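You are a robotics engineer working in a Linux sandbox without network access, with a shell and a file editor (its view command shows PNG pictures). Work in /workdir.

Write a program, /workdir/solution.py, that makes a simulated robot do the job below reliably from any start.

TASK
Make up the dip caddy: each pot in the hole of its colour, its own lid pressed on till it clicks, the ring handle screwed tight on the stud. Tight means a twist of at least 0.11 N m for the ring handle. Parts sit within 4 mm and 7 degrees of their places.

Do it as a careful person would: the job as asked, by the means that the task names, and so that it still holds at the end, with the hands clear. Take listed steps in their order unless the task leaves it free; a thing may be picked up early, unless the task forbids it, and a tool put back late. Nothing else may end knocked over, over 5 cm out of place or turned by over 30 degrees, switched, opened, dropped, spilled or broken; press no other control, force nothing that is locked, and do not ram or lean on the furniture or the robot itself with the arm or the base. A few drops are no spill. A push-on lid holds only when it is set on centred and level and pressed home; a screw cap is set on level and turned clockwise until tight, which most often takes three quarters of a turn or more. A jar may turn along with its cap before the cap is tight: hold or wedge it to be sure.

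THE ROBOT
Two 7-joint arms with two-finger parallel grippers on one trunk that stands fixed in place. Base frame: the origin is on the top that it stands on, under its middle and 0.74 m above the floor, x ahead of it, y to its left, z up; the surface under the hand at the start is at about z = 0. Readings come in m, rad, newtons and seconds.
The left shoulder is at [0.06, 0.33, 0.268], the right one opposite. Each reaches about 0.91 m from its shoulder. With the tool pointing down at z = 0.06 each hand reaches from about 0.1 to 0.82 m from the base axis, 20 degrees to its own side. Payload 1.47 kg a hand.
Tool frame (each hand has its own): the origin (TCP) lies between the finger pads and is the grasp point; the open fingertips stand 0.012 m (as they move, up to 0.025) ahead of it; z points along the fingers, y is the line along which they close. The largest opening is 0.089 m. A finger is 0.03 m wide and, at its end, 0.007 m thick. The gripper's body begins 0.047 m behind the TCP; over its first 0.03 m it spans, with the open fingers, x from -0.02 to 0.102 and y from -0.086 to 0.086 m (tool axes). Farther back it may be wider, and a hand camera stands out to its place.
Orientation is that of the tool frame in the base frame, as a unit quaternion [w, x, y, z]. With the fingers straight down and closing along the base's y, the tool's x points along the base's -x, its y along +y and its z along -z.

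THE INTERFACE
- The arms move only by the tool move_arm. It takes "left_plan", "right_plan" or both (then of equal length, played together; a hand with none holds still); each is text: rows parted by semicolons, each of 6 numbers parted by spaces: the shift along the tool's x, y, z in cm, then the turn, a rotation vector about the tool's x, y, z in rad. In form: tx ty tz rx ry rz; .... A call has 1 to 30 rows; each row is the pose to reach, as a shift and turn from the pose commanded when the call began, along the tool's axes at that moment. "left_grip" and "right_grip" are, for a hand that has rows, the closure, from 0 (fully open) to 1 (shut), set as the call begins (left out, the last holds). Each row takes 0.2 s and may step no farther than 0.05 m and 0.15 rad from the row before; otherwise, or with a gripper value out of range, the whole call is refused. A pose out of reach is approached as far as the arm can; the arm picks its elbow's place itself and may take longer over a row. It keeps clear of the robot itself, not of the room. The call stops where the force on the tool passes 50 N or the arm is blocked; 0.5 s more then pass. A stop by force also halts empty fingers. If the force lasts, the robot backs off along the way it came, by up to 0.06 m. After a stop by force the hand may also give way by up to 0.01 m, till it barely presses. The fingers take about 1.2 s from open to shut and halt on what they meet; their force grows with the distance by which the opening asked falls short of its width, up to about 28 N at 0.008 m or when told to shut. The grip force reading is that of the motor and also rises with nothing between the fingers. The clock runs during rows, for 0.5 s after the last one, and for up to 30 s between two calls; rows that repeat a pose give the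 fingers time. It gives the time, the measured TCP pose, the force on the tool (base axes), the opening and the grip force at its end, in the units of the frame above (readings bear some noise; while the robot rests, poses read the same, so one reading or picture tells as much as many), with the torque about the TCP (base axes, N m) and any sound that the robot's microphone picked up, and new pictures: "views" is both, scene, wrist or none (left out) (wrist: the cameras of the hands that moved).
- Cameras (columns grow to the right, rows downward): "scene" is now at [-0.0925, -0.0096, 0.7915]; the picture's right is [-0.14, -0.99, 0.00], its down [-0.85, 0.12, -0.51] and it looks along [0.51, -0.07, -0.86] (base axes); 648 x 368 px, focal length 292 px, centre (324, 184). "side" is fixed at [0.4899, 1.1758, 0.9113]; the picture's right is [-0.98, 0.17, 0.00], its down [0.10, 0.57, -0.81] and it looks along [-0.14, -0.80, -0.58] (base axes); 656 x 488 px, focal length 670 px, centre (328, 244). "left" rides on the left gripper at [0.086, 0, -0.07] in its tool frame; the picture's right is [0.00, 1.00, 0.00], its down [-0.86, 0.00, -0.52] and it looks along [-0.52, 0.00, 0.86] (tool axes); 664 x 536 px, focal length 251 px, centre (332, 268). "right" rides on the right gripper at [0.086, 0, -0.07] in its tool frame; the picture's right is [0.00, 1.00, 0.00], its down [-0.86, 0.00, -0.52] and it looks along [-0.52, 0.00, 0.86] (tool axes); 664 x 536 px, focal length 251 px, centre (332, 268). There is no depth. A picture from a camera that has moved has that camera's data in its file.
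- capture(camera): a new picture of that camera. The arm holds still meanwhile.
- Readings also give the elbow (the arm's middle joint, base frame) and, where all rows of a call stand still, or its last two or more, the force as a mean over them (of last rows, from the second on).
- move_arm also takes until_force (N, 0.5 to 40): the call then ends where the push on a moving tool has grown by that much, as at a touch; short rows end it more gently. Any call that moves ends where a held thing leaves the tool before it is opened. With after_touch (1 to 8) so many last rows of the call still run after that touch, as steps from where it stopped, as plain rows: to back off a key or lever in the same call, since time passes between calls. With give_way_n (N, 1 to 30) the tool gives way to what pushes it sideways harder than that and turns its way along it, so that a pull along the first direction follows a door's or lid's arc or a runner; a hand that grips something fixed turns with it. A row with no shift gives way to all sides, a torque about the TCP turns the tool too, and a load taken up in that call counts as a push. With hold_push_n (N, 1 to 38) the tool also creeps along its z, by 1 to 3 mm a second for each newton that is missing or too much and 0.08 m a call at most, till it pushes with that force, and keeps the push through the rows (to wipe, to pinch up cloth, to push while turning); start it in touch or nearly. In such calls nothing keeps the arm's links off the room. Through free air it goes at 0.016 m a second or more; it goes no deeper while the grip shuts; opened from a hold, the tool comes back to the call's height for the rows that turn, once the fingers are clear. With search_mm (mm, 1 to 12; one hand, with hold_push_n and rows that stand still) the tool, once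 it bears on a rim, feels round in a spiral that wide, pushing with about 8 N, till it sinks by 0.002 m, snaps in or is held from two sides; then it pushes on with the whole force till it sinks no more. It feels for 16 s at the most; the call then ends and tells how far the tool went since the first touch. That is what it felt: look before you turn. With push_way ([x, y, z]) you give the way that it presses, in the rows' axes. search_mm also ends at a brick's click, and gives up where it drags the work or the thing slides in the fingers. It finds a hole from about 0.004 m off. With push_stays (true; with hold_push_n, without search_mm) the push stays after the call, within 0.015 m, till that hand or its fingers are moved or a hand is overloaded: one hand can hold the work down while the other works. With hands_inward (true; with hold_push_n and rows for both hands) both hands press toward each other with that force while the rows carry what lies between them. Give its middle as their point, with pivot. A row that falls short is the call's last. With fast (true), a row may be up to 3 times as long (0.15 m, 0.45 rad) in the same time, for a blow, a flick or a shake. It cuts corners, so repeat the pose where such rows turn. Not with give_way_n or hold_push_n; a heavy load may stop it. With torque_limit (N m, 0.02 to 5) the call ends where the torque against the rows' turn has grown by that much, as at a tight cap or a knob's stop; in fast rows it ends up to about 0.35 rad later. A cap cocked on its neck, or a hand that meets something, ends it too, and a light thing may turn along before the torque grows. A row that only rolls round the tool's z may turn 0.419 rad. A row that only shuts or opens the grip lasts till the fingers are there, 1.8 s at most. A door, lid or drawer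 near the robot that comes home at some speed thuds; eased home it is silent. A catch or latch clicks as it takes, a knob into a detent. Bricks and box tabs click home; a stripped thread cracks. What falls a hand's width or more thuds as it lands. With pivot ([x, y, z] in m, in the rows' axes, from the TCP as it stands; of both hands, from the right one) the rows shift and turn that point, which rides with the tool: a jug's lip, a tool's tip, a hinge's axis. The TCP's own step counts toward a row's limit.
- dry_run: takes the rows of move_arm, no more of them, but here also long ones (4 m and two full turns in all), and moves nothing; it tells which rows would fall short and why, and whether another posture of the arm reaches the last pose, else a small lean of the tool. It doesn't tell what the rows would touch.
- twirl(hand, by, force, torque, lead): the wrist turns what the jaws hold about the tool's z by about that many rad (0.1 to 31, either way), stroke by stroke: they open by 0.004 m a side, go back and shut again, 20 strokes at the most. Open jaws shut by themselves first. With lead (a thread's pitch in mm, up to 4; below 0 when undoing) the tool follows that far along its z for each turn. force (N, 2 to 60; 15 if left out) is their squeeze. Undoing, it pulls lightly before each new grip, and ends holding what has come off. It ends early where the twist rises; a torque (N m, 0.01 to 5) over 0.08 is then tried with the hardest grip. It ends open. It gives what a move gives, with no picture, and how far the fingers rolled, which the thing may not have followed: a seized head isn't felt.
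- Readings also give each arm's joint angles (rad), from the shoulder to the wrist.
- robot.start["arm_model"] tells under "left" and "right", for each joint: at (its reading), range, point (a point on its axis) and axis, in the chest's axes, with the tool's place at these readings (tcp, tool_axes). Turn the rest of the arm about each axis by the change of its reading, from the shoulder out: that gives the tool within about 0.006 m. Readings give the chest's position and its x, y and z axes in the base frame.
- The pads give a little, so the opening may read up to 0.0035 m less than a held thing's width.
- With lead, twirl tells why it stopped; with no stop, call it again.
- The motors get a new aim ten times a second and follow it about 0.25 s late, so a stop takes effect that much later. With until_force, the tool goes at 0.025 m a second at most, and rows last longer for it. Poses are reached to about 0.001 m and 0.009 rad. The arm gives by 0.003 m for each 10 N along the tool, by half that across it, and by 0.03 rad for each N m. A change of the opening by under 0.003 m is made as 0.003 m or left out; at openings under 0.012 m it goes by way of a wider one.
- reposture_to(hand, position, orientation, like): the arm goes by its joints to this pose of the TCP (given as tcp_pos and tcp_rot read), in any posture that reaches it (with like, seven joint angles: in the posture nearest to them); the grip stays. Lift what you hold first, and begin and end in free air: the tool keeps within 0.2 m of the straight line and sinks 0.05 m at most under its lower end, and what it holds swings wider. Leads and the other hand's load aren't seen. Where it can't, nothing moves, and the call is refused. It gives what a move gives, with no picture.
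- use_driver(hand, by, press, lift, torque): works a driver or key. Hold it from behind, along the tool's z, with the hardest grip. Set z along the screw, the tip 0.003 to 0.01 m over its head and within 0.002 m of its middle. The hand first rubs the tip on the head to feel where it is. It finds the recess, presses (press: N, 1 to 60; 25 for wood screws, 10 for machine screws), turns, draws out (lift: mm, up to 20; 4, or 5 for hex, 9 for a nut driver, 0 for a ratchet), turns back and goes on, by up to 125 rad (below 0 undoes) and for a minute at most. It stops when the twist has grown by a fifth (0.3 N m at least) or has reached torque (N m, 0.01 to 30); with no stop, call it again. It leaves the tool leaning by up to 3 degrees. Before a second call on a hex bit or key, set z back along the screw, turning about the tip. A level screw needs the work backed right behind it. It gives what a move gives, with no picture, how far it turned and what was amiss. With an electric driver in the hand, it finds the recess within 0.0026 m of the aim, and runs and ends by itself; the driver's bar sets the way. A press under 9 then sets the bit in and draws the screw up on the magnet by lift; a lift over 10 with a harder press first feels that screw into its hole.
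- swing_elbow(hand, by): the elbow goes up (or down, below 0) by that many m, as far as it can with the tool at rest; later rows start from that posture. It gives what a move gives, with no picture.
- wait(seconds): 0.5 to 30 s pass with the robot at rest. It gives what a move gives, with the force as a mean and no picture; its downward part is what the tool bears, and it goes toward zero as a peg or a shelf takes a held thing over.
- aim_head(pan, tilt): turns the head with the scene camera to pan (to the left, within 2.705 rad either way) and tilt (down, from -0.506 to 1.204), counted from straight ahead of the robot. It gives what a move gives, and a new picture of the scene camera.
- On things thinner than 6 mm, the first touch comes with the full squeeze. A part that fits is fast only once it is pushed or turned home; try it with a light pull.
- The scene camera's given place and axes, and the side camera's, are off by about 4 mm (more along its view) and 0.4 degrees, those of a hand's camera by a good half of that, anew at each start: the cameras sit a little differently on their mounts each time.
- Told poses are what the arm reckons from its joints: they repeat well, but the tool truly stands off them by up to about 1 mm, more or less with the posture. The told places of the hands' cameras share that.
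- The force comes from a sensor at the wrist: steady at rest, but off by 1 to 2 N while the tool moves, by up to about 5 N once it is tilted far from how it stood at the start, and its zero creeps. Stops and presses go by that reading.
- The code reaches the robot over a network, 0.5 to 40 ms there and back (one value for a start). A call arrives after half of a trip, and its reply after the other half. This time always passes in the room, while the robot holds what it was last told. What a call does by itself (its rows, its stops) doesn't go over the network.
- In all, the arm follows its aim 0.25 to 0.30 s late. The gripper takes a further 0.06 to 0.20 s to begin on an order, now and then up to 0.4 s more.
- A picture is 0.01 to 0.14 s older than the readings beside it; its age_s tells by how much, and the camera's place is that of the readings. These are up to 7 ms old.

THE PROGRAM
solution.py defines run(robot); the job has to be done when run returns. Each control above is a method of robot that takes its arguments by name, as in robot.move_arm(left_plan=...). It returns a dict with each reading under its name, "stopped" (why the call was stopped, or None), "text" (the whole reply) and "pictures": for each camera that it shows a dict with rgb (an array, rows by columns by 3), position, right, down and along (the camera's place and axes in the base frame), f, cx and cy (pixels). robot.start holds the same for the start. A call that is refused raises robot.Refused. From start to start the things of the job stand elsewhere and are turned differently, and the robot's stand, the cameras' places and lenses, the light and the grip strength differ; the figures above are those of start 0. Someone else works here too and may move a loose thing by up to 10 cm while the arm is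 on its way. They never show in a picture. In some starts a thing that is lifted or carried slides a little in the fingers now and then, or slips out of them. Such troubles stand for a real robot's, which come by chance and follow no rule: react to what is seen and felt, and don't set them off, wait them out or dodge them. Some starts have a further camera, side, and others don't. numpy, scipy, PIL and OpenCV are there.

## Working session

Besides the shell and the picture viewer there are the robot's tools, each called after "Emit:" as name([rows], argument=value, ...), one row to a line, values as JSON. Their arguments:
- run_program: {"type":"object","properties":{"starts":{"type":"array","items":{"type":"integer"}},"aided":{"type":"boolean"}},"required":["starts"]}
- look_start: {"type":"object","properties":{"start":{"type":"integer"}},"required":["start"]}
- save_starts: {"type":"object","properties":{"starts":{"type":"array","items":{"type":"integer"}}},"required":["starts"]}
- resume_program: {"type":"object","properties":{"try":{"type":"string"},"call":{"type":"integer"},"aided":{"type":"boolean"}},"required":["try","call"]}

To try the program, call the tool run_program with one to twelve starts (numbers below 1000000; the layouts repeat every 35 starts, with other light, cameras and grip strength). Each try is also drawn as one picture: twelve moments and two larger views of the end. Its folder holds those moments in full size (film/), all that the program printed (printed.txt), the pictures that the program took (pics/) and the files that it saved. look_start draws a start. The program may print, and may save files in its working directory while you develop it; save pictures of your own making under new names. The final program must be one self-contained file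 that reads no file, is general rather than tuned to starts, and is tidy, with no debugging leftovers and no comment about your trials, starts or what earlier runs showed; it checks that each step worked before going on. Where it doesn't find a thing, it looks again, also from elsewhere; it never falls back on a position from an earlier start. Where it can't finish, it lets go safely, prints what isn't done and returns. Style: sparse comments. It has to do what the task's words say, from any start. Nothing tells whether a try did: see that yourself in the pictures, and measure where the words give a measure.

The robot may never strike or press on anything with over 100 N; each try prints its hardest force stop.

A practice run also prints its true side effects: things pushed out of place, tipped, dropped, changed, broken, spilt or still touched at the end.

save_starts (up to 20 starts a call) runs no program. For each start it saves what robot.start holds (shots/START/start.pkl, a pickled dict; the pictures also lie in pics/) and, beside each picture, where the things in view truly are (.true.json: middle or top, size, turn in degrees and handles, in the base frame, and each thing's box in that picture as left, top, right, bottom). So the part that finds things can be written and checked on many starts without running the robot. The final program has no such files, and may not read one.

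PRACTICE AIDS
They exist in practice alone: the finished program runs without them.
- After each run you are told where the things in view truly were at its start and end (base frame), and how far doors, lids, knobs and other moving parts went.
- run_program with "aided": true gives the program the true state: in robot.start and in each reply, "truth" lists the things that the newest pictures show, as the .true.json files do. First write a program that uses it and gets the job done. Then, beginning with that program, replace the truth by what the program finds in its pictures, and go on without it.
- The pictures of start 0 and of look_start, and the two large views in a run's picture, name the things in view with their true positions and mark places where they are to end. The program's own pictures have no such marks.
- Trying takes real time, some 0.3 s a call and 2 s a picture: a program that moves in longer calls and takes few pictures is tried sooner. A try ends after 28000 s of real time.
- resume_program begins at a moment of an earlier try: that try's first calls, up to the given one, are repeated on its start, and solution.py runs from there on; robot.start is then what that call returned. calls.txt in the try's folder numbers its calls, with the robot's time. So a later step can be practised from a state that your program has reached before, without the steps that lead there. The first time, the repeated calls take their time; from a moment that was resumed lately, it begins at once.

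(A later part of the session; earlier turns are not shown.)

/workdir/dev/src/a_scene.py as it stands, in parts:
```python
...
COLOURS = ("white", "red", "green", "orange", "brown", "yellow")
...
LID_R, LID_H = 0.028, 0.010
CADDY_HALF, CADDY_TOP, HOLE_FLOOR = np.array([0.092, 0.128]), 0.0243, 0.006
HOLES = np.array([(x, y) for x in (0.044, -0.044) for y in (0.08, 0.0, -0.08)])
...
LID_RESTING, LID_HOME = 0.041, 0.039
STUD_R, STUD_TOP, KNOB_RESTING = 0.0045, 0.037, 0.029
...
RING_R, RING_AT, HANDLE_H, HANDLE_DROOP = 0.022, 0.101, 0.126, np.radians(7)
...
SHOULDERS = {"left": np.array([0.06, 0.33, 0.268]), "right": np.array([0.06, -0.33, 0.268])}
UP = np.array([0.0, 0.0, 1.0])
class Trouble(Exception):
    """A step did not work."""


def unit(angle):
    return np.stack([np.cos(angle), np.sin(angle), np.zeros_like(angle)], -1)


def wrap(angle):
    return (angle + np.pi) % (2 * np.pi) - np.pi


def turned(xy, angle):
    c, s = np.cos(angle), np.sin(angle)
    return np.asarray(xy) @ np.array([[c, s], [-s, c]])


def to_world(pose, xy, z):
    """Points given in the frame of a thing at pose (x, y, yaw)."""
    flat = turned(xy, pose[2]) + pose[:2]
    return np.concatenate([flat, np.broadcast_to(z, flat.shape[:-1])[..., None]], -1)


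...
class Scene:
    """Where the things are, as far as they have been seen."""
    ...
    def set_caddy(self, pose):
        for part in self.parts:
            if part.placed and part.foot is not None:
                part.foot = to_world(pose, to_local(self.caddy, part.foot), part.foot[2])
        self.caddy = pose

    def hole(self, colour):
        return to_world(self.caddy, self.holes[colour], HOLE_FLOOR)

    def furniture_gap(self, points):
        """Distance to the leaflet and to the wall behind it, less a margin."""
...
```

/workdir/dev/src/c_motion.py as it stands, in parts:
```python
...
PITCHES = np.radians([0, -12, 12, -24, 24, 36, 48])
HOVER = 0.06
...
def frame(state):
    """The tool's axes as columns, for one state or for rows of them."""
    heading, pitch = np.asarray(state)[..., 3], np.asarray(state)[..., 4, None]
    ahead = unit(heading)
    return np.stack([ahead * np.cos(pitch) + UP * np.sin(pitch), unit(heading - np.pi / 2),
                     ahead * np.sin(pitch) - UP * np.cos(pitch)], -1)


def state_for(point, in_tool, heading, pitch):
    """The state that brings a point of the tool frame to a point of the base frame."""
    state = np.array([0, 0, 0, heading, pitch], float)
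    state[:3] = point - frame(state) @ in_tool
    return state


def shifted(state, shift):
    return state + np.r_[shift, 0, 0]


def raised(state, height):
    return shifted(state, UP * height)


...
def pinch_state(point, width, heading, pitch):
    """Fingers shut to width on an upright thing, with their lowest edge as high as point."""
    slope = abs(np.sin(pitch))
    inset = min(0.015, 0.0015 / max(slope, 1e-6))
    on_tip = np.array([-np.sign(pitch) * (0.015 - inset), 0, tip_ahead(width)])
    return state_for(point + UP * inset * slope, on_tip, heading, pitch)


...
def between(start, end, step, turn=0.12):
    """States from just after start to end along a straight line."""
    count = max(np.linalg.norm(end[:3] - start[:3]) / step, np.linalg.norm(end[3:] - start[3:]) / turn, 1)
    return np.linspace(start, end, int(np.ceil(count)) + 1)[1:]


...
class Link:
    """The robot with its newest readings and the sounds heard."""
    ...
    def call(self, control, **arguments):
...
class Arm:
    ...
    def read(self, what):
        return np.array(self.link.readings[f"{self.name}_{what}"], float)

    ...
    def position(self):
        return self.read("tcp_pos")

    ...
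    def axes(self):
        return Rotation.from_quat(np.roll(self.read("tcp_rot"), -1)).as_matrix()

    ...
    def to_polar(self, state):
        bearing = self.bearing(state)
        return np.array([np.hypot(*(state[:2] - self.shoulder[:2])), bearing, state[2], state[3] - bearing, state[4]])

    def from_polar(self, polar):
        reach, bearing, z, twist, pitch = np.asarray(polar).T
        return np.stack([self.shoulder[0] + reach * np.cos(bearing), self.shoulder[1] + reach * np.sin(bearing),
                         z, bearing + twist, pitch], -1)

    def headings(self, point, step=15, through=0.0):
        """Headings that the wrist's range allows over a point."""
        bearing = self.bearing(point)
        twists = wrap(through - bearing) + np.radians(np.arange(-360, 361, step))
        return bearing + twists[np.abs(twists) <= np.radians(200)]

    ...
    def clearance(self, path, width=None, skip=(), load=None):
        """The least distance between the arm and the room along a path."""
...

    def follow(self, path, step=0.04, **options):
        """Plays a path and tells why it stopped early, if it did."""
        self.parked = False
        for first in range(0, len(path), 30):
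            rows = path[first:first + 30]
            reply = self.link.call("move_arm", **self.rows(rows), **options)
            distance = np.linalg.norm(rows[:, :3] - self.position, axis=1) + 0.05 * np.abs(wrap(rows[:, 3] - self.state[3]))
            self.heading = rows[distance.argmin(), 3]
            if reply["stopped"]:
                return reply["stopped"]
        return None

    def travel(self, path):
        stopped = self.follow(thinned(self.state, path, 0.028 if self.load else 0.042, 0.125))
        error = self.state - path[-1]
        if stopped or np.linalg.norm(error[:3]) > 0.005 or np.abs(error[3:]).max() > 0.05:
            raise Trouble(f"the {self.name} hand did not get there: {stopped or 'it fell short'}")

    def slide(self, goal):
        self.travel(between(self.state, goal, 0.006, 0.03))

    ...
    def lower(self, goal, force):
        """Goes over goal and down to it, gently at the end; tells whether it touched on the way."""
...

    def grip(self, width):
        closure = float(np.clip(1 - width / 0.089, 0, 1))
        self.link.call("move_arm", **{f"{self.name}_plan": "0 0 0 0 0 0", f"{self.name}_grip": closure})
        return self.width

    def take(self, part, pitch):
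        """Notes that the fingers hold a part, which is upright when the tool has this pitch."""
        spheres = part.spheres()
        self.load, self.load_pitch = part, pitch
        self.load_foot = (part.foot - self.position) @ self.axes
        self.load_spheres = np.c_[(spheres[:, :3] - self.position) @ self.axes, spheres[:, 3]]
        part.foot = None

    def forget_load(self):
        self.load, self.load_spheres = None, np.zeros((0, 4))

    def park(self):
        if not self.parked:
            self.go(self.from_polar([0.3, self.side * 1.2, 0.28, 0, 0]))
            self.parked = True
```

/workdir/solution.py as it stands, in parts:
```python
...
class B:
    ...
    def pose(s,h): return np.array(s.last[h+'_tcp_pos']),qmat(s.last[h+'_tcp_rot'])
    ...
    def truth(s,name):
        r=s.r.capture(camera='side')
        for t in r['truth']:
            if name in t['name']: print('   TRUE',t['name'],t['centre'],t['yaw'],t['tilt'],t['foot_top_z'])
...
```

```bash
cd /workdir; cat > dev/src/d_job.py <<'E'


# Openings of the fingers, m: before the grip, on the thing, and as asked for in the grip.
OPENINGS = {"pot": (0.063, 0.048, 0.0445), "lid": (0.070, 0.055, 0.048),
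            "shaft": (0.03, 0.008, 0.0), "ring": (0.04, 0.006, 0.0)}
PRESS_OPENING, PRESS_LIMIT = 0.016, 42.0
THREAD_PITCH, TIGHT = 0.00125, 0.23


@dataclass
class Grasp:
    arm: Arm
    state: np.ndarray
    put_pitch: float
    hold: str


class Job:
    def __init__(self, robot):
        self.link = Link(robot)
        self.scene = Scene()
        self.arms = [Arm(name, self.link, self.scene) for name in SHOULDERS]
        self.eyes = Eyes(self.link, self.scene)

    # Looking

    def use(self, arm):
        for other in self.arms:
            if other is not arm:
                other.park()

    def survey(self):
        """Looks over the whole table with both hands and the head."""
        pictures = []
        for arm in self.arms:
            self.use(arm)
            for bearing in (-0.8, 0.0, 0.8, 1.6):
                path = arm.plan(arm.from_polar([0.32, arm.side * bearing, 0.31, 0, 0.35]))
                if path is not None:
                    arm.travel(path)
                    pictures.append(self.eyes.look(arm))
            arm.park()
        pictures.append(self.eyes.look_down())
        self.eyes.take_stock(pictures)

    def calibrate(self, arm):
        """Finds how the hand's camera sits on its mount from views of the empty caddy."""
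        self.use(arm)
        pictures = []
        for twist, height in ((-1.6, 0.15), (0.0, 0.11), (1.6, 0.17), (-0.8, 0.22), (0.8, 0.22)):
            heading = arm.bearing(self.scene.caddy) + arm.side * twist
            polar = arm.to_polar(np.r_[self.scene.caddy[:2] - 0.04 * unit(heading)[:2], height, heading, 0])
            polar[0] = np.clip(polar[0], 0.26, 0.62)
            goal = arm.from_polar(polar)
            path = arm.plan(goal) if len(pictures) < 3 and arm.clearance(goal) > 0.015 else None
            if path is not None:
                arm.travel(path)
                pictures.append(self.eyes.look(arm))
        self.eyes.calibrate(arm, pictures)

    def search(self, part):
        self.survey()
        if part.foot is None:
            raise Trouble(f"{part} is nowhere to be seen")

    # Choosing how to take and put things

    def grasps(self, part, stand_up=False):
        if part.kind != "handle":
            point = part.foot + UP * (0.022 if part.kind == "pot" else 0.0015)
            return [Grasp(arm, pinch_state(point, OPENINGS[part.kind][1], heading, pitch), pitch, part.kind)
                    for arm in self.arms for heading in arm.headings(point) for pitch in PITCHES]
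        if not part.lying:
            return [Grasp(arm, np.r_[part.foot + HANDLE_H * UP, heading, 0], 0.0, "ring")
                    for arm in self.arms for heading in arm.headings(part.foot, 180, part.yaw)]
        grasps = []
        for arm in self.arms:
            for heading in arm.headings(part.foot, 180, part.yaw):
                to_ring = np.sign(np.cos(heading - part.yaw))
                pitches = np.radians([-16, -22] if to_ring > 0 else [55, 48, 62]) if stand_up else PITCHES
                for pitch in pitches:
                    point = part.foot + 0.049 * part.axis
                    point[2] -= 0.0075
                    put_pitch = pitch + stand_up * to_ring * (np.pi / 2 + HANDLE_DROOP)
                    grasps.append(Grasp(arm, pinch_state(point, 0.008, heading, pitch), put_pitch, "shaft"))
        return grasps

    @staticmethod
    def rated(arm, state, margin, **hand):
        """The cost of a state: awkward for the arm, leaning or close to other things."""
        strain = arm.strain(state) + arm.strain(raised(state, HOVER))
        if np.isinf(strain):
            return np.inf
        room = arm.clearance([state, raised(state, HOVER / 2), raised(state, HOVER)], **hand)
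        return strain / 2 + 60 * max(0.012 - room, 0) if room >= margin else np.inf

    def puts(self, arm, part, targets, in_tool, pitch, width):
        """States that set a held part's foot on one of the targets, each with its cost."""
        options = []
        for rank, (target, through) in enumerate(targets):
            for heading in arm.headings(target, 20) if through is None else arm.headings(target, 180, through):
                state = state_for(target, in_tool, heading, pitch)
                cost = self.rated(arm, state, 0.001, width=width, skip=(part, self.scene.pots.get(part.colour)),
                                  load=np.zeros((0, 4)))
                if np.isfinite(cost):
                    options.append((cost + 0.1 * rank, state, target))
        return sorted(options, key=lambda option: option[0])

    def free_spots(self, near, goal, room):
        """Bare places on the table that an arm which works well at goal can reach, close to near."""
        worker = min(self.arms, key=lambda arm: arm.strain(np.r_[goal[:2], 0.1, arm.bearing(goal), 0]))
        grid = np.mgrid[0.12:0.6:0.03, -0.45:0.46:0.03].reshape(2, -1).T + (0, self.scene.caddy[1])
        spots = np.c_[grid, np.zeros(len(grid))]
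        reach = np.linalg.norm(spots[:, :2] - worker.shoulder[:2], axis=1)
        gap = np.minimum(self.scene.gap(spots - UP), self.scene.gap(spots + 0.02 * UP) + 0.05)
        gap = np.minimum(gap, self.scene.furniture_gap(spots) - 0.01)
        spots = list(spots[(gap > room) & (reach > 0.26) & (reach < 0.6)])
        spots.sort(key=lambda spot: np.linalg.norm(spot[:2] - near[:2]) + np.linalg.norm(spot[:2] - goal[:2]))
        chosen = []
        for spot in spots:
            if all(np.linalg.norm(spot - other) > 0.08 for other in chosen):
                chosen.append(spot)
        return chosen[:8]

    # Taking and putting

    def pick(self, part, targets, stand_up=False):
        """Takes a part in a way that lets it be put on one of the targets; gives the arm, or None."""
        options, put_costs = [], {}
        for grasp in self.grasps(part, stand_up):
            arm, width = grasp.arm, OPENINGS[grasp.hold][0]
            cost = self.rated(arm, grasp.state, 0.003, width=width, skip=(part,)) + 2.5 * abs(grasp.state[4])
            key = arm, grasp.state[4], grasp.put_pitch, round(np.cos(grasp.state[3] - part.yaw)) * part.lying
            if np.isfinite(cost) and key not in put_costs:
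                in_tool = (part.foot - grasp.state[:3]) @ frame(grasp.state)
                put_costs[key] = self.puts(arm, part, targets, in_tool, grasp.put_pitch, width)
            if np.isfinite(cost) and put_costs[key]:
                options.append((cost + put_costs[key][0][0] + 0.15 * arm.parked, grasp, put_costs[key]))
        options.sort(key=lambda option: option[0])
        for arm in dict.fromkeys(grasp.arm for _, grasp, _ in options):
            self.use(arm)
            for _, grasp, puts in [option for option in options if option[1].arm is arm][:50]:
                seen = part.foot
                if self.reach_for(part, grasp, puts):
                    return arm
                if part.foot is None or np.linalg.norm(part.foot - seen) > 0.01:
                    raise Moved(f"{part} is not where it was")
        return None

    def reach_for(self, part, grasp, puts):
        arm, (opening, size, squeeze) = grasp.arm, OPENINGS[grasp.hold]
        if abs(arm.width - opening) > 0.003:
            arm.grip(opening)
        hover = raised(grasp.state, HOVER)
        path = arm.plan(hover, then=[between(hover, grasp.state, 0.01)])
        if path is None:
            return False
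        arm.travel(path)
        before, yaw = part.foot, part.yaw
        if not self.eyes.find(part, self.eyes.look(arm)) or np.linalg.norm(part.foot - before) > 0.01 \
                or abs(wrap(part.yaw - yaw)) > 0.2:
            raise Moved(f"{part} is not where it was")
        spin = wrap(part.yaw - yaw)
        state = np.r_[part.foot[:2] + turned(grasp.state[:2] - before[:2], spin),
                      grasp.state[2] + part.foot[2] - before[2], grasp.state[3] + spin, grasp.state[4]]
        if arm.clearance(state, skip=(part,)) < 0.0015:
            return False
        hover, spheres = raised(state, HOVER), part.spheres()
        load = np.c_[(spheres[:, :3] - state[:3]) @ frame(state), spheres[:, 3]]
        lift = [between(hover, state, 0.01), between(state, hover, 0.01)]
        if all(arm.plan(self.over(put), then=[between(self.over(put), put, 0.01)], start=hover, after=lift,
                        skip=(part,), load=load) is None for _, put, _ in puts[:12:2]):
            return False
        if arm.lower(state, 4.0) and arm.position[2] > state[2] + 0.002:
            raise Moved(f"the fingers met something on the way to {part}")
        if abs(arm.grip(squeeze) - size) > 0.0025:
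            raise Moved(f"the fingers did not shut on {part}")
        arm.take(part, grasp.put_pitch)
        arm.slide(hover)
        return True

    @staticmethod
    def over(put):
        return raised(put, 0.05)

    def carry(self, arm, targets):
        """Brings the load over one of the targets, and tells which."""
        part = arm.load
        puts = self.puts(arm, part, targets, arm.load_foot, arm.load_pitch, arm.width + 0.014)
        puts.sort(key=lambda put: put[0] + 0.1 * abs(arm.to_polar(put[1])[3] - arm.to_polar(arm.state)[3]))
        for _, put, target in puts[:40]:
            path = arm.plan(self.over(put), then=[between(self.over(put), put, 0.01)])
            if path is not None:
                arm.travel(path)
                return target
        raise Trouble(f"no way to carry {part} to its place")

    def aim(self, arm, target, through=None):
        """Carries the load over target(), a place on the caddy, and gives the state that sets it there."""
        for _ in range(4):
            planned = self.carry(arm, [(target(), through and through())])
            picture = self.eyes.look(arm)
            self.eyes.check_load(arm, picture)
            self.eyes.check_caddy(picture)
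            if np.linalg.norm(target() - planned) < 0.01:
                return state_for(target(), arm.load_foot, arm.state[3], arm.load_pitch)
        raise Trouble("the caddy does not stay in place")

    def let_go(self, arm, opening, rise=HOVER):
        part = arm.load
        part.foot = arm.position + arm.axes @ arm.load_foot
        arm.forget_load()
        arm.grip(opening)
        arm.slide(raised(arm.state, rise))

    def set_on_table(self, arm, targets):
        part = arm.load
        spot = self.carry(arm, targets)
        self.eyes.check_load(arm, self.eyes.look(arm))
        heading = arm.state[3]
        foot = spot + UP * (0.0158 if part.lying else 0)
        state = state_for(foot, arm.load_foot, heading, arm.load_pitch)
        if not arm.lower(raised(state, -0.008), 2.5) or arm.position[2] > state[2] + 0.008:
            raise Trouble(f"{part} did not come down on the table")
        if part.kind != "handle":
            self.let_go(arm, arm.width + 0.014)
        elif part.lying:
            part.yaw = heading + np.pi * (arm.load_spheres[-1, :3] @ arm.axes.T @ unit(heading) < 0)
            self.let_go(arm, 0.03)
        else:
            part.yaw = heading + np.pi / 2
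            self.let_go(arm, 0.04, 0.0)
            back = shifted(arm.state, -0.065 * unit(heading) + 0.02 * UP)
            arm.slide(back)
            arm.slide(raised(back, 0.1))
        part.foot[2] = foot[2]

    def fetch(self, part, target, through=None):
        """Takes a part for a place on the caddy, by way of the table where no arm can do it at once."""
        for _ in range(6):
            try:
                if part.foot is None:
                    self.search(part)
                if part.lying:
                    self.stand_up(part)
                    continue
                arm = self.pick(part, [(target(), through and through())])
                if arm:
                    return arm
                spots = [(spot, None) for spot in self.free_spots(part.foot, target(), 0.075)]
                arm = self.pick(part, spots)
                if arm is None:
                    raise Trouble(f"no hand can take {part}")
                self.set_on_table(arm, spots)
            except Moved as trouble:
                self.note(trouble)
                self.withdraw()
        raise Trouble(f"{part} could not be taken")

    def stand_up(self, handle):
        """Stands the lying handle on its knob, after laying it somewhere better if need be."""
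        spots = self.free_spots(handle.foot, self.scene.caddy, 0.08)
        targets = [(spot, None) for spot in spots]
        arm = self.pick(handle, targets, stand_up=True)
        if arm:
            handle.lying = False
            return self.set_on_table(arm, targets)
        targets = [(spot, yaw) for spot in self.free_spots(handle.foot, self.scene.caddy, 0.13)
                   for yaw in np.radians([0, 60, 120])]
        arm = self.pick(handle, targets)
        if arm is None:
            raise Trouble(f"no hand can take {handle}")
        self.set_on_table(arm, targets)

    # The three kinds of step

    def seat_pot(self, pot):
        def target():
            # The middle pots go a little outward, to leave the knob room between their lids.
            local = self.scene.holes[pot.colour]
            return to_world(self.scene.caddy, local * (1.025 if local[1] == 0 else 1), HOLE_FLOOR)

        arm = self.fetch(pot, target)
        for _ in range(3):
            state = self.aim(arm, target)
            if arm.lower(raised(state, -0.006), 3.0) and arm.position[2] < state[2] + 0.004:
                break
            arm.slide(self.over(state))
        else:
            raise Trouble(f"{pot} does not go into its hole")
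        self.let_go(arm, 0.06, 0.05)
        pot.foot[2] = HOLE_FLOOR
        picture = self.eyes.look(arm)
        self.eyes.check_caddy(picture)
        if not self.eyes.find(pot, picture) or np.linalg.norm(pot.foot - self.scene.hole(pot.colour)) > 0.004:
            raise Trouble(f"{pot} does not sit in its hole")
        pot.placed = pot.done = True

    def close_pot(self, lid):
        pot = self.scene.pots[lid.colour]

        def target():
            return np.r_[pot.foot[:2], LID_RESTING]

        heard = len(self.link.sounds)
        if not lid.placed:
            arm = self.fetch(lid, target)
            for _ in range(3):
                state = self.aim(arm, target)
                if arm.lower(raised(state, -0.005), 3.0) and arm.position[2] < state[2] + 0.0025:
                    break
                arm.slide(raised(state, 0.09))
                self.eyes.find(pot, self.eyes.look(arm))
            else:
                raise Trouble(f"{lid} does not settle on its pot")
            self.let_go(arm, 0.068, 0.04)
            lid.placed = True
            lid.foot[2] = LID_RESTING
        self.press(lid, heard)
        lid.done = True

    def press(self, lid, heard):
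        top = lid.foot + LID_H * UP
        options = []
        for arm in self.arms:
            for heading, pitch in itertools.product(arm.headings(top, through=arm.state[3]), PITCHES[:5]):
                state = pinch_state(top, PRESS_OPENING, heading, pitch)
                cost = self.rated(arm, state, 0.003, width=PRESS_OPENING, skip=(lid, self.scene.pots[lid.colour]))
                options.append((cost + 3 * abs(pitch) + 0.5 * arm.parked + 0.3 * min(abs(heading - arm.state[3]), 1),
                                arm, state))
        for cost, arm, state in sorted(options, key=lambda option: option[0])[:40]:
            self.use(arm)
            above = raised(state, 0.035)
            path = arm.plan(above, then=[between(above, raised(state, -0.004), 0.01)]) if np.isfinite(cost) else None
            if path is not None:
                break
        else:
            raise Trouble(f"no hand can press {lid}")
        arm.travel(path)
        picture = self.eyes.look(arm)
        self.eyes.check_caddy(picture)
        if not self.eyes.find(lid, picture) or np.linalg.norm((lid.foot - self.scene.hole(lid.colour))[:2]) > 0.006:
            lid.placed = False
            raise Trouble(f"{lid} is not on its pot")
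        arm.grip(PRESS_OPENING)
        state = pinch_state(np.r_[lid.foot[:2], LID_RESTING + LID_H], PRESS_OPENING, *state[3:])
        rest = arm.read("force")
        arm.lower(raised(state, -0.006), 4.0)
        self.trace("press touch", arm, arm.position[2] - state[2])
        for _ in range(14):
            force = arm.read("force") - rest
            if self.snapped(heard) or force[2] > PRESS_LIMIT - 3:
                break
            step = np.r_[0.00015 * force[:2], -min(0.0025, (PRESS_LIMIT - force[2]) * 0.0004)]
            if arm.nudge(step):
                break
        self.trace("pressed", arm, arm.position[2] - state[2])
        arm.slide(raised(state, 0.035))
        if not self.snapped(heard):
            lid.placed = False
            raise Trouble(f"{lid} did not click")
        lid.foot[2] = LID_HOME

    def snapped(self, since):
        return any("snap" in sound or "click" in sound for sound in self.link.sounds[since:])

    def mount_handle(self, handle):
        def target():
            return np.r_[self.scene.caddy[:2], KNOB_RESTING]

        arm = self.fetch(handle, target, lambda: self.scene.caddy[2] + np.pi / 2)
        self.eyes.check_load(arm, self.eyes.look(arm))
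        for _ in range(3):
            state = self.aim(arm, target, lambda: self.scene.caddy[2] + np.pi / 2)
            touched = arm.lower(raised(state, -0.006), 3.0)
            self.trace("knob down", arm, arm.position[2] - state[2])
            if touched and arm.position[2] < state[2] + 0.004:
                break
            arm.slide(self.over(state))
        else:
            raise Trouble("the handle does not go on the stud")
        self.screw(arm, handle)

    def screw(self, arm, handle):
        seat, turned_so_far = arm.state, 0.0
        middle = min(arm.headings(seat, 180, seat[3] + np.pi / 2), key=lambda h: abs(h - arm.bearing(seat)))
        handle.placed, handle.foot = True, np.r_[self.scene.caddy[:2], KNOB_RESTING]
        arm.forget_load()
        for _ in range(14):
            start = arm.state
            stroke = start[3] - (middle - np.pi / 2)
            if stroke > 0.5:
                stopped = arm.twist(stroke, hold_push_n=4, torque_limit=0.13)
                turned_so_far += start[3] - arm.state[3]
                self.trace(f"stroke {turned_so_far:.2f} {stopped}", arm, arm.position[2] - seat[2])
                if stopped:
                    break
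            arm.grip(0.066)
            depth = THREAD_PITCH * turned_so_far / (2 * np.pi)
            arm.slide(np.r_[seat[:2], seat[2] - depth, middle + np.pi / 2, 0])
            arm.grip(0)
        else:
            raise Trouble("the handle does not get tight")
        for _ in range(14):
            arm.twist(0.05, rest=2)
            self.trace("tighten", arm, arm.read("moment")[2])
            if arm.read("moment")[2] > TIGHT:
                break
        arm.grip(0.066)
        arm.slide(raised(arm.state, 0.05))
        handle.done = True

    # The whole job

    def note(self, trouble):
        print(f"{self.link.readings['clock']:.0f} s: {trouble}")

    def trace(self, *what):
        pass

    def withdraw(self):
        """Sets down what a hand still holds and lifts the hands clear."""
        for arm in self.arms:
            if arm.load is not None:
                self.set_on_table(arm, [(spot, None) for spot in self.free_spots(arm.position, self.scene.caddy, 0.06)])
            if arm.position[2] < 0.1:
                arm.slide(raised(arm.state, 0.1 - arm.position[2]))

    def attempt(self, step, part):
        for _ in range(3):
            try:
                return step(part)
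            except Trouble as trouble:
                self.note(trouble)
                self.withdraw()

    def run(self):
        for arm in self.arms:
            arm.slide(raised(arm.state, max(0.31 - arm.position[2], 0)))
        self.survey()
        for arm in self.arms[::-1]:
            self.calibrate(arm)
        for pot in self.scene.pots.values():
            self.attempt(self.seat_pot, pot)
        for lid in self.scene.lids.values():
            if self.scene.pots[lid.colour].done:
                self.attempt(self.close_pot, lid)
        self.attempt(self.mount_handle, self.scene.handle)
        for arm in self.arms:
            arm.park()
        left = [str(part) for part in self.scene.parts if not part.done]
        print("Not done: " + ", ".join(left) if left else "The caddy is made up.")


def run(robot):
    Job(robot).run()
E
python3 - <<'E'
s=open('/workdir/dev/src/a_scene.py').read()
s=s.replace('''    """A step did not work."""
''','''    """A step did not work."""


class Moved(Trouble):
    """A thing is not where it was seen."""
''')
open('/workdir/dev/src/a_scene.py','w').write(s)
s=open('/workdir/dev/src/c_motion.py').read()
s=s.replace('''    def grip(self, width):''','''    def nudge(self, shift):
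        """A small step from the commanded pose, which keeps up a push."""
        row = " ".join(f"{value:.4f}" for value in 100 * shift @ self.axes) + " 0 0 0"
        return self.link.call("move_arm", **{f"{self.name}_plan": row})["stopped"]

    def twist(self, angle, rest=0, **options):
        """Rolls the tool clockwise about its own axis, from the commanded pose."""
        turns = list(np.linspace(0, angle, int(np.ceil(abs(angle) / 0.15)) + 1)[1:]) + [angle] * rest
        start = self.state[3]
        plan = "; ".join(f"0 0 0 0 0 {turn:.4f}" for turn in turns)
        stopped = self.link.call("move_arm", **{f"{self.name}_plan": plan}, **options)["stopped"]
        self.heading = start - angle / 2
        return stopped

    def grip(self, width):''')
s=s.replace("def follow(self, path, step=0.04, **options):","def follow(self, path, **options):")
open('/workdir/dev/src/c_motion.py','w').write(s)
E
cat > dev/src/x_truth.py <<'E'


import json, time
NAMES = dict(zip(COLOURS, "garlic hot herb almond gravy mustard".split()))
def true_name(part):
    return "ring handle" if part.kind == "handle" else f"{part.colour} dip lid" if part.kind == "lid" else f"{NAMES[part.colour]} dip pot"
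def true_foot(t, part):
    c = np.array(t["centre"], float)
    if part.kind != "handle":
        return c - UP * part.height / 2, 0.0, False
    if t["tilt"] > 45:
        yaw = np.radians(t["yaw"] - 90)
        ax = unit(yaw) * np.cos(HANDLE_DROOP) - UP * np.sin(HANDLE_DROOP)
        return c - 0.063 * ax + UP * (0.0158 - 0.0177), yaw, True
    return c - 0.063 * UP, np.radians(t["yaw"]), False

class Eyes:
    def __init__(self, link, scene):
        self.link, self.scene, self.truth = link, scene, {}
    def shot(self, camera, arm=None):
        import inspect
        r = self.link.call("capture", camera=camera)
        seen = {t["name"]: t for t in r["truth"]}
        self.truth.update(seen)
        st = inspect.stack()
        part = next((f.frame.f_locals[k] for f in st for k in ("part", "pot", "lid", "handle") if isinstance(f.frame.f_locals.get(k), Part)), None)
        with open("meta.jsonl", "a") as f:
            f.write(json.dumps(dict(camera=camera, tag=st[2].function, part=str(arm.load if arm and arm.load else part), held=bool(arm and arm.load), truth=self.truth, seen=list(seen),
                readings={k: v for k, v in self.link.readings.items() if k.startswith(("left_", "right_", "clock"))})) + "\n")
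        return seen
    def look(self, arm): return self.shot(arm.name, arm)
    def look_down(self):
        self.link.call("aim_head", pan=0.0, tilt=1.15)
        return self.shot("scene")
    def take_stock(self, pictures):
        self.check_caddy(None)
        self.scene.holes = dict(zip(COLOURS, HOLES))
        t = self.truth["leaflet"]; self.scene.leaflet = np.r_[t["centre"][:2], np.radians(t["yaw"] + 90)]
        for part in self.scene.parts:
            if not part.placed and true_name(part) in self.truth:
                part.foot, part.yaw, part.lying = true_foot(self.truth[true_name(part)], part)
    def calibrate(self, arm, pictures): pass
    def check_caddy(self, picture):
        t = self.truth["black dip caddy"]; self.scene.set_caddy(np.r_[t["centre"][:2], np.radians(t["yaw"] + 90)])
    def find(self, part, picture):
        if true_name(part) not in picture:
            part.foot = None; return False
        for p in self.scene.parts:
            if p is part or (p.foot is not None and not p.placed and true_name(p) in picture):
                yaw = p.yaw
                p.foot, p.yaw, p.lying = true_foot(picture[true_name(p)], p)
                if p.kind == "handle" and not p.lying: p.yaw = yaw + wrap(2 * (p.yaw - yaw)) / 2
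        return True
    def check_load(self, arm, picture):
        t = picture.get(true_name(arm.load))
        if t is None: raise Trouble("load not seen")
        new = (true_foot(t, arm.load)[0] - arm.position) @ arm.axes
        d = new - arm.load_foot
        if np.linalg.norm(d) > 0.002 or t["tilt"] not in (0, 97): print("   load shifted", arm.load, (d * 1000).round(1), "tilt", t["tilt"])
        arm.load_foot = new
E
cat > dev/src/y_debug.py <<'E'


import time as _t
def _trace(self, what, arm, v):
    print(f"   {self.link.readings['clock']:.0f} {what} {v:.4f} F {arm.read('force')} M {arm.read('moment')[2]}")
Job.trace = _trace
_reach = Job.reach_for
def _reach_for(self, part, grasp, puts):
    n = Arm.dry
    ok = _reach(self, part, grasp, puts)
    p = grasp.arm.to_polar(grasp.state)
    if ok: print(f"{self.link.readings['clock']:.0f} took {part} {grasp.arm.name} r {p[0]:.2f} twist {np.degrees(p[3]):.0f} pitch {np.degrees(p[4]):.0f} w {grasp.arm.width} dry {Arm.dry} real {_t.time() - _T0:.0f}")
    return ok
Job.reach_for = _reach_for
Arm.dry = 0
_reh = Arm.rehearse
def _rehearse(self, *paths):
    Arm.dry += 1
    o = _reh(self, *paths)
    if o:
        p = self.to_polar(paths[-1][-1])
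        open("dry.txt", "a").write(f"{self.link.readings['clock']:.0f} {self.name} r {p[0]:.2f} b {np.degrees(p[1]):.0f} z {p[2]:.2f} tw {np.degrees(p[3]):.0f} p {np.degrees(p[4]):.0f} {o[29:]}\n")
    return o
Arm.rehearse = _rehearse
_call = Link.call
def _call2(self, control, **a):
    r = _call(self, control, **a)
    if r.get("heard") and r["heard"] != "snap" or (r.get("stopped") and "asked" not in r["stopped"]): print("   !!", self.readings["clock"], control, r.get("heard"), r.get("stopped"))
    return r
Link.call = _call2
_T0 = _t.time()
E
cat > dev/build.py <<'E'
import sys
mode=sys.argv[1]
parts={'aided':['a_scene','c_motion','d_job','x_truth','y_debug'],'log':['a_scene','b_vision','c_motion','d_job','y_debug','z_log'],'final':['a_scene','b_vision','c_motion','d_job']}[mode]
src=''.join(open(f'/workdir/dev/src/{p}.py').read() for p in parts)
if len(sys.argv)>2: src+=open(sys.argv[2]).read()
open('/workdir/solution.py','w').write(src); compile(src,'solution.py','exec'); print(mode,len(src.splitlines()),'lines')
E
python3 dev/build.py aided
```

```text
aided 1003 lines
```

Emit:
run_program(starts=[0], aided=true)

```text
start 0: the program ran to its end; ended at 736 s after 556 calls; force stops 1, the hardest at 55 N; side effects: none; picture: runs/011_start0/film.png
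truly, at the start (base frame, m): black dip caddy middle [0.29, -0.05, 0.019], turned -90.0 degrees; garlic dip pot middle [0.493, 0.364, 0.02], turned -133.0 degrees; hot dip pot middle [0.246, 0.131, 0.02], turned -5.0 degrees; herb dip pot middle [0.416, 0.229, 0.02], turned 37.0 degrees; almond dip pot middle [0.419, 0.155, 0.02], turned -90.0 degrees; gravy dip pot middle [0.322, 0.138, 0.02], turned -97.0 degrees; mustard dip pot middle [0.436, -0.002, 0.02], turned -149.0 degrees; white dip lid middle [0.417, -0.314, 0.005], turned 17.0 degrees; red dip lid middle [0.564, -0.33, 0.005], turned 120.0 degrees; green dip lid middle [0.241, -0.273, 0.005], turned 9.0 degrees; orange dip lid middle [0.21, -0.441, 0.005], turned 49.0 degrees; brown dip lid middle [0.452, -0.45, 0.005], turned 14.0 degrees; yellow dip lid middle [0.434, -0.137, 0.005], turned -4.0 degrees; ring handle middle [0.323, -0.28, 0.01], turned 3.0 degrees; leaflet middle [0.591, -0.021, 0.133], turned -93.0 degrees
truly, at the end (base frame, m): black dip caddy middle [0.293, -0.053, 0.019], turned -92.0 degrees; garlic dip pot middle [0.338, 0.024, 0.026], turned -173.0 degrees; hot dip pot middle [0.337, -0.056, 0.026], turned -1.0 degrees; herb dip pot middle [0.334, -0.135, 0.026], turned 24.0 degrees; almond dip pot middle [0.251, 0.028, 0.026], turned -121.0 degrees; gravy dip pot middle [0.248, -0.054, 0.026], turned -107.0 degrees; mustard dip pot middle [0.245, -0.134, 0.026], turned -170.0 degrees; white dip lid middle [0.338, 0.024, 0.044], turned 87.0 degrees; red dip lid middle [0.337, -0.056, 0.044], turned 159.0 degrees; green dip lid middle [0.334, -0.135, 0.044], turned 34.0 degrees; orange dip lid middle [0.251, 0.028, 0.044], turned 138.0 degrees; brown dip lid middle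 [0.248, -0.054, 0.044], turned 69.0 degrees; yellow dip lid middle [0.245, -0.134, 0.044], turned -94.0 degrees; ring handle middle [0.293, -0.053, 0.088], turned 88.0 degrees
 M -0.02
   !! 517.9 move_arm None stopped in row 1 (right hand): the held thing left the tool; the commanded pose is now the measured one
518 s: the right hand did not get there: stopped in row 1 (right hand): the held thing left the tool; the commanded pose is now the measured one
532 took the yellow lid right r 0.42 twist 123 pitch 0 w 0.0557 dry 72 real 676
   548 press touch 0.0000 F [-0.8  0.   1.7] M 0.0
   550 pressed -0.0020 F [-3.8 -3.9 23.4] M 0.01
551 s: the right hand did not get there: it fell short
   556 press touch -0.0015 F [-0.8 -0.1  1.3] M 0.01
   563 pressed -0.0033 F [-6.5 -4.4 44.1] M 0.01
   !! 563.6 move_arm None stopped in row 1 (right hand): the held thing left the tool; the commanded pose is now the measured one
564 s: the right hand did not get there: stopped in row 1 (right hand): the held thing left the tool; the commanded pose is now the measured one
   570 press touch -0.0015 F [-0.6 -0.1  0.7] M 0.01
   576 pressed -0.0024 F [-4.7 -3.5 41.2] M 0.0
   !! 576.4 move_arm None stopped in row 1 (right hand): the held thing left the tool; the commanded pose is now the measured one
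576 s: the right hand did not get there: stopped in row 1 (right hand): the held thing left the tool; the commanded pose is now the measured one
592 took the ring handle right r 0.27 twist -101 pitch -16 w 0.008 dry 79 real 768
603 s: the right hand did not get there: it fell short
   !! 608.5 move_arm thud None
616 s: the ring handle is not where it was
634 took the ring handle right r 0.26 twist 73 pitch 0 w 0.0058 dry 87 real 817
   load shifted the ring handle [0.2 0.  0.2] tilt 1
   642 knob down -0.0007 F [-0.5 -0.3  0.1] M 0.02
   647 stroke 3.15 None -0.0009 F [-0.5 -2.2  0.8] M 0.03
   662 stroke 6.30 None -0.0024 F [-2.2 -7.5  6.5] M 0.02
   677 stroke 9.46 None -0.0025 F [-3.9 -5.   3.5] M 0.04
   692 stroke 12.60 None -0.0028 F [-3.2  0.3  2.8] M 0.03
   707 stroke 15.74 None -0.0048 F [0.9 6.1 2.9] M 0.03
   722 stroke 18.63 stopped in row 20 (right hand): the torque grew by the amount asked; the commanded pose is now the measured one -0.0067 F [0.3 0.2 0.3] M -0.1
   723 tighten 0.1200 F [0.7 0.1 0.2] M 0.12
   724 tighten 0.1500 F [0.6 0.5 0.3] M 0.15
   726 tighten 0.1700 F [ 0.7  0.2 -0.3] M 0.17
   727 tighten 0.2000 F [ 3.6 -0.4  0. ] M 0.2
   728 tighten 0.2200 F [ 3.8 -0.6 -0.3] M 0.22
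   729 tighten 0.3500 F [ 2.9 -0.2  0. ] M 0.35
Not done: the white lid, the red lid, the green lid, the orange lid, the brown lid, the yellow lid
```

```bash
cd /workdir; head -36 runs/011_start0/printed.txt | cut -c1-170; cut -c1-200 runs/011_start0/dry.txt | head; awk '$2>594 && $2<618' runs/011_start0/calls.txt | tr '\n' ';'; tail -1 runs/011_start0/calls.txt; awk '{print $4}' runs/011_start0/calls.txt | sort | uniq -c
```

```text
85 took the white pot left r 0.43 twist -4 pitch 0 w 0.0477 dry 20 real 83
   load shifted the white pot [0.8 0.6 0.2] tilt 1
104 took the red pot left r 0.27 twist 2 pitch 0 w 0.0477 dry 23 real 106
123 took the green pot left r 0.37 twist -29 pitch 0 w 0.0474 dry 26 real 130
   load shifted the green pot [ 0.2  0.2 -0.9] tilt 1
144 took the orange pot left r 0.40 twist -4 pitch 0 w 0.0474 dry 29 real 156
163 took the brown pot left r 0.32 twist 6 pitch 0 w 0.0477 dry 32 real 179
182 took the yellow pot left r 0.50 twist -19 pitch 0 w 0.0477 dry 35 real 202
208 s: the fingers did not shut on the white lid
211 s: the white lid is not where it was
222 took the white lid right r 0.29 twist -19 pitch 0 w 0.0557 dry 42 real 246
   238 press touch -0.0006 F [ 0.4 -0.2  0.3] M 0.01
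   241 pressed -0.0020 F [-3.1 -4.3 15.7] M 0.0
241 s: the right hand did not get there: it fell short
   246 press touch -0.0015 F [-0.3  0.   0.7] M 0.0
   255 pressed -0.0024 F [-3.9 -4.9 40. ] M 0.04
   !! 256.2 move_arm None stopped in row 1 (right hand): the held thing left the tool; the commanded pose is now the measured one
256 s: the right hand did not get there: stopped in row 1 (right hand): the held thing left the tool; the commanded pose is now the measured one
   262 press touch -0.0015 F [-0.5 -0.2  0.7] M 0.01
   272 pressed -0.0039 F [-3.1 -5.8 42.5] M 0.04
   !! 272.4 move_arm None stopped in row 1 (right hand): the held thing left the tool; the commanded pose is now the measured one
272 s: the right hand did not get there: stopped in row 1 (right hand): the held thing left the tool; the commanded pose is now the measured one
287 took the red lid right r 0.50 twist 0 pitch 0 w 0.0557 dry 48 real 331
   304 press touch -0.0005 F [-0.6 -0.2  0.8] M 0.0
   308 pressed -0.0023 F [-5.8 -4.6 24.1] M -0.01
309 s: the right hand did not get there: it fell short
   314 press touch -0.0016 F [-0.3 -0.1  0.4] M 0.01
   323 pressed -0.0030 F [-4.2 -4.8 43.3] M 0.04
   !! 323.5 move_arm None stopped in row 1 (right hand): the held thing left the tool; the commanded pose is now the measured one
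324 s: the right hand did not get there: stopped in row 1 (right hand): the held thing left the tool; the commanded pose is now the measured one
   329 press touch -0.0015 F [-0.1 -0.1  0.5] M 0.0
   337 pressed -0.0024 F [-3.9 -4.8 42.5] M 0.01
   !! 338.1 move_arm None stopped in row 1 (right hand): the held thing left the tool; the commanded pose is now the measured one
338 s: the right hand did not get there: stopped in row 1 (right hand): the held thing left the tool; the commanded pose is now the measured one
351 took the green lid right r 0.19 twist -2 pitch 0 w 0.055 dry 54 real 416
   load shifted the green lid [0.3 0.9 0.6] tilt 1
584 right r 0.14 b 73 z 0.04 tw -73 p 81 row 6 (row 6: the arm would meet the robot's body; short by 0.048 m and 0.0 rad; no clear posture reaches the last pose from here; it does with the tool turned
604 right r 0.30 b -69 z 0.28 tw 0 p 0 row 1, 2, 3, 4 (row 1: the arm would meet the robot's body; short by 0.144 m and 0.576 rad; another posture of the arm reaches the last pose)
604 right r 0.30 b -69 z 0.28 tw 0 p 0 row 1, 2, 3, 4 (row 1: the arm would meet the robot's body; short by 0.144 m and 0.559 rad; another posture of the arm reaches the last pose)
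497 596.6 s move_arm;498 596.6 s capture;499 600.4 s move_arm;500 601.8 s move_arm;501 602.5 s move_arm;502 603.3 s move_arm;503 604.2 s move_arm;504 604.3 s dry_run;505 604.3 s dry_run;506 604.4 s dry_run;507 608.5 s move_arm;508 609.7 s move_arm;509 609.7 s dry_run;510 616.1 s move_arm;511 616.1 s capture;512 616.2 s dry_run;556 735.9 s move_arm
      1 aim_head
     71 capture
     89 dry_run
    395 move_arm
```

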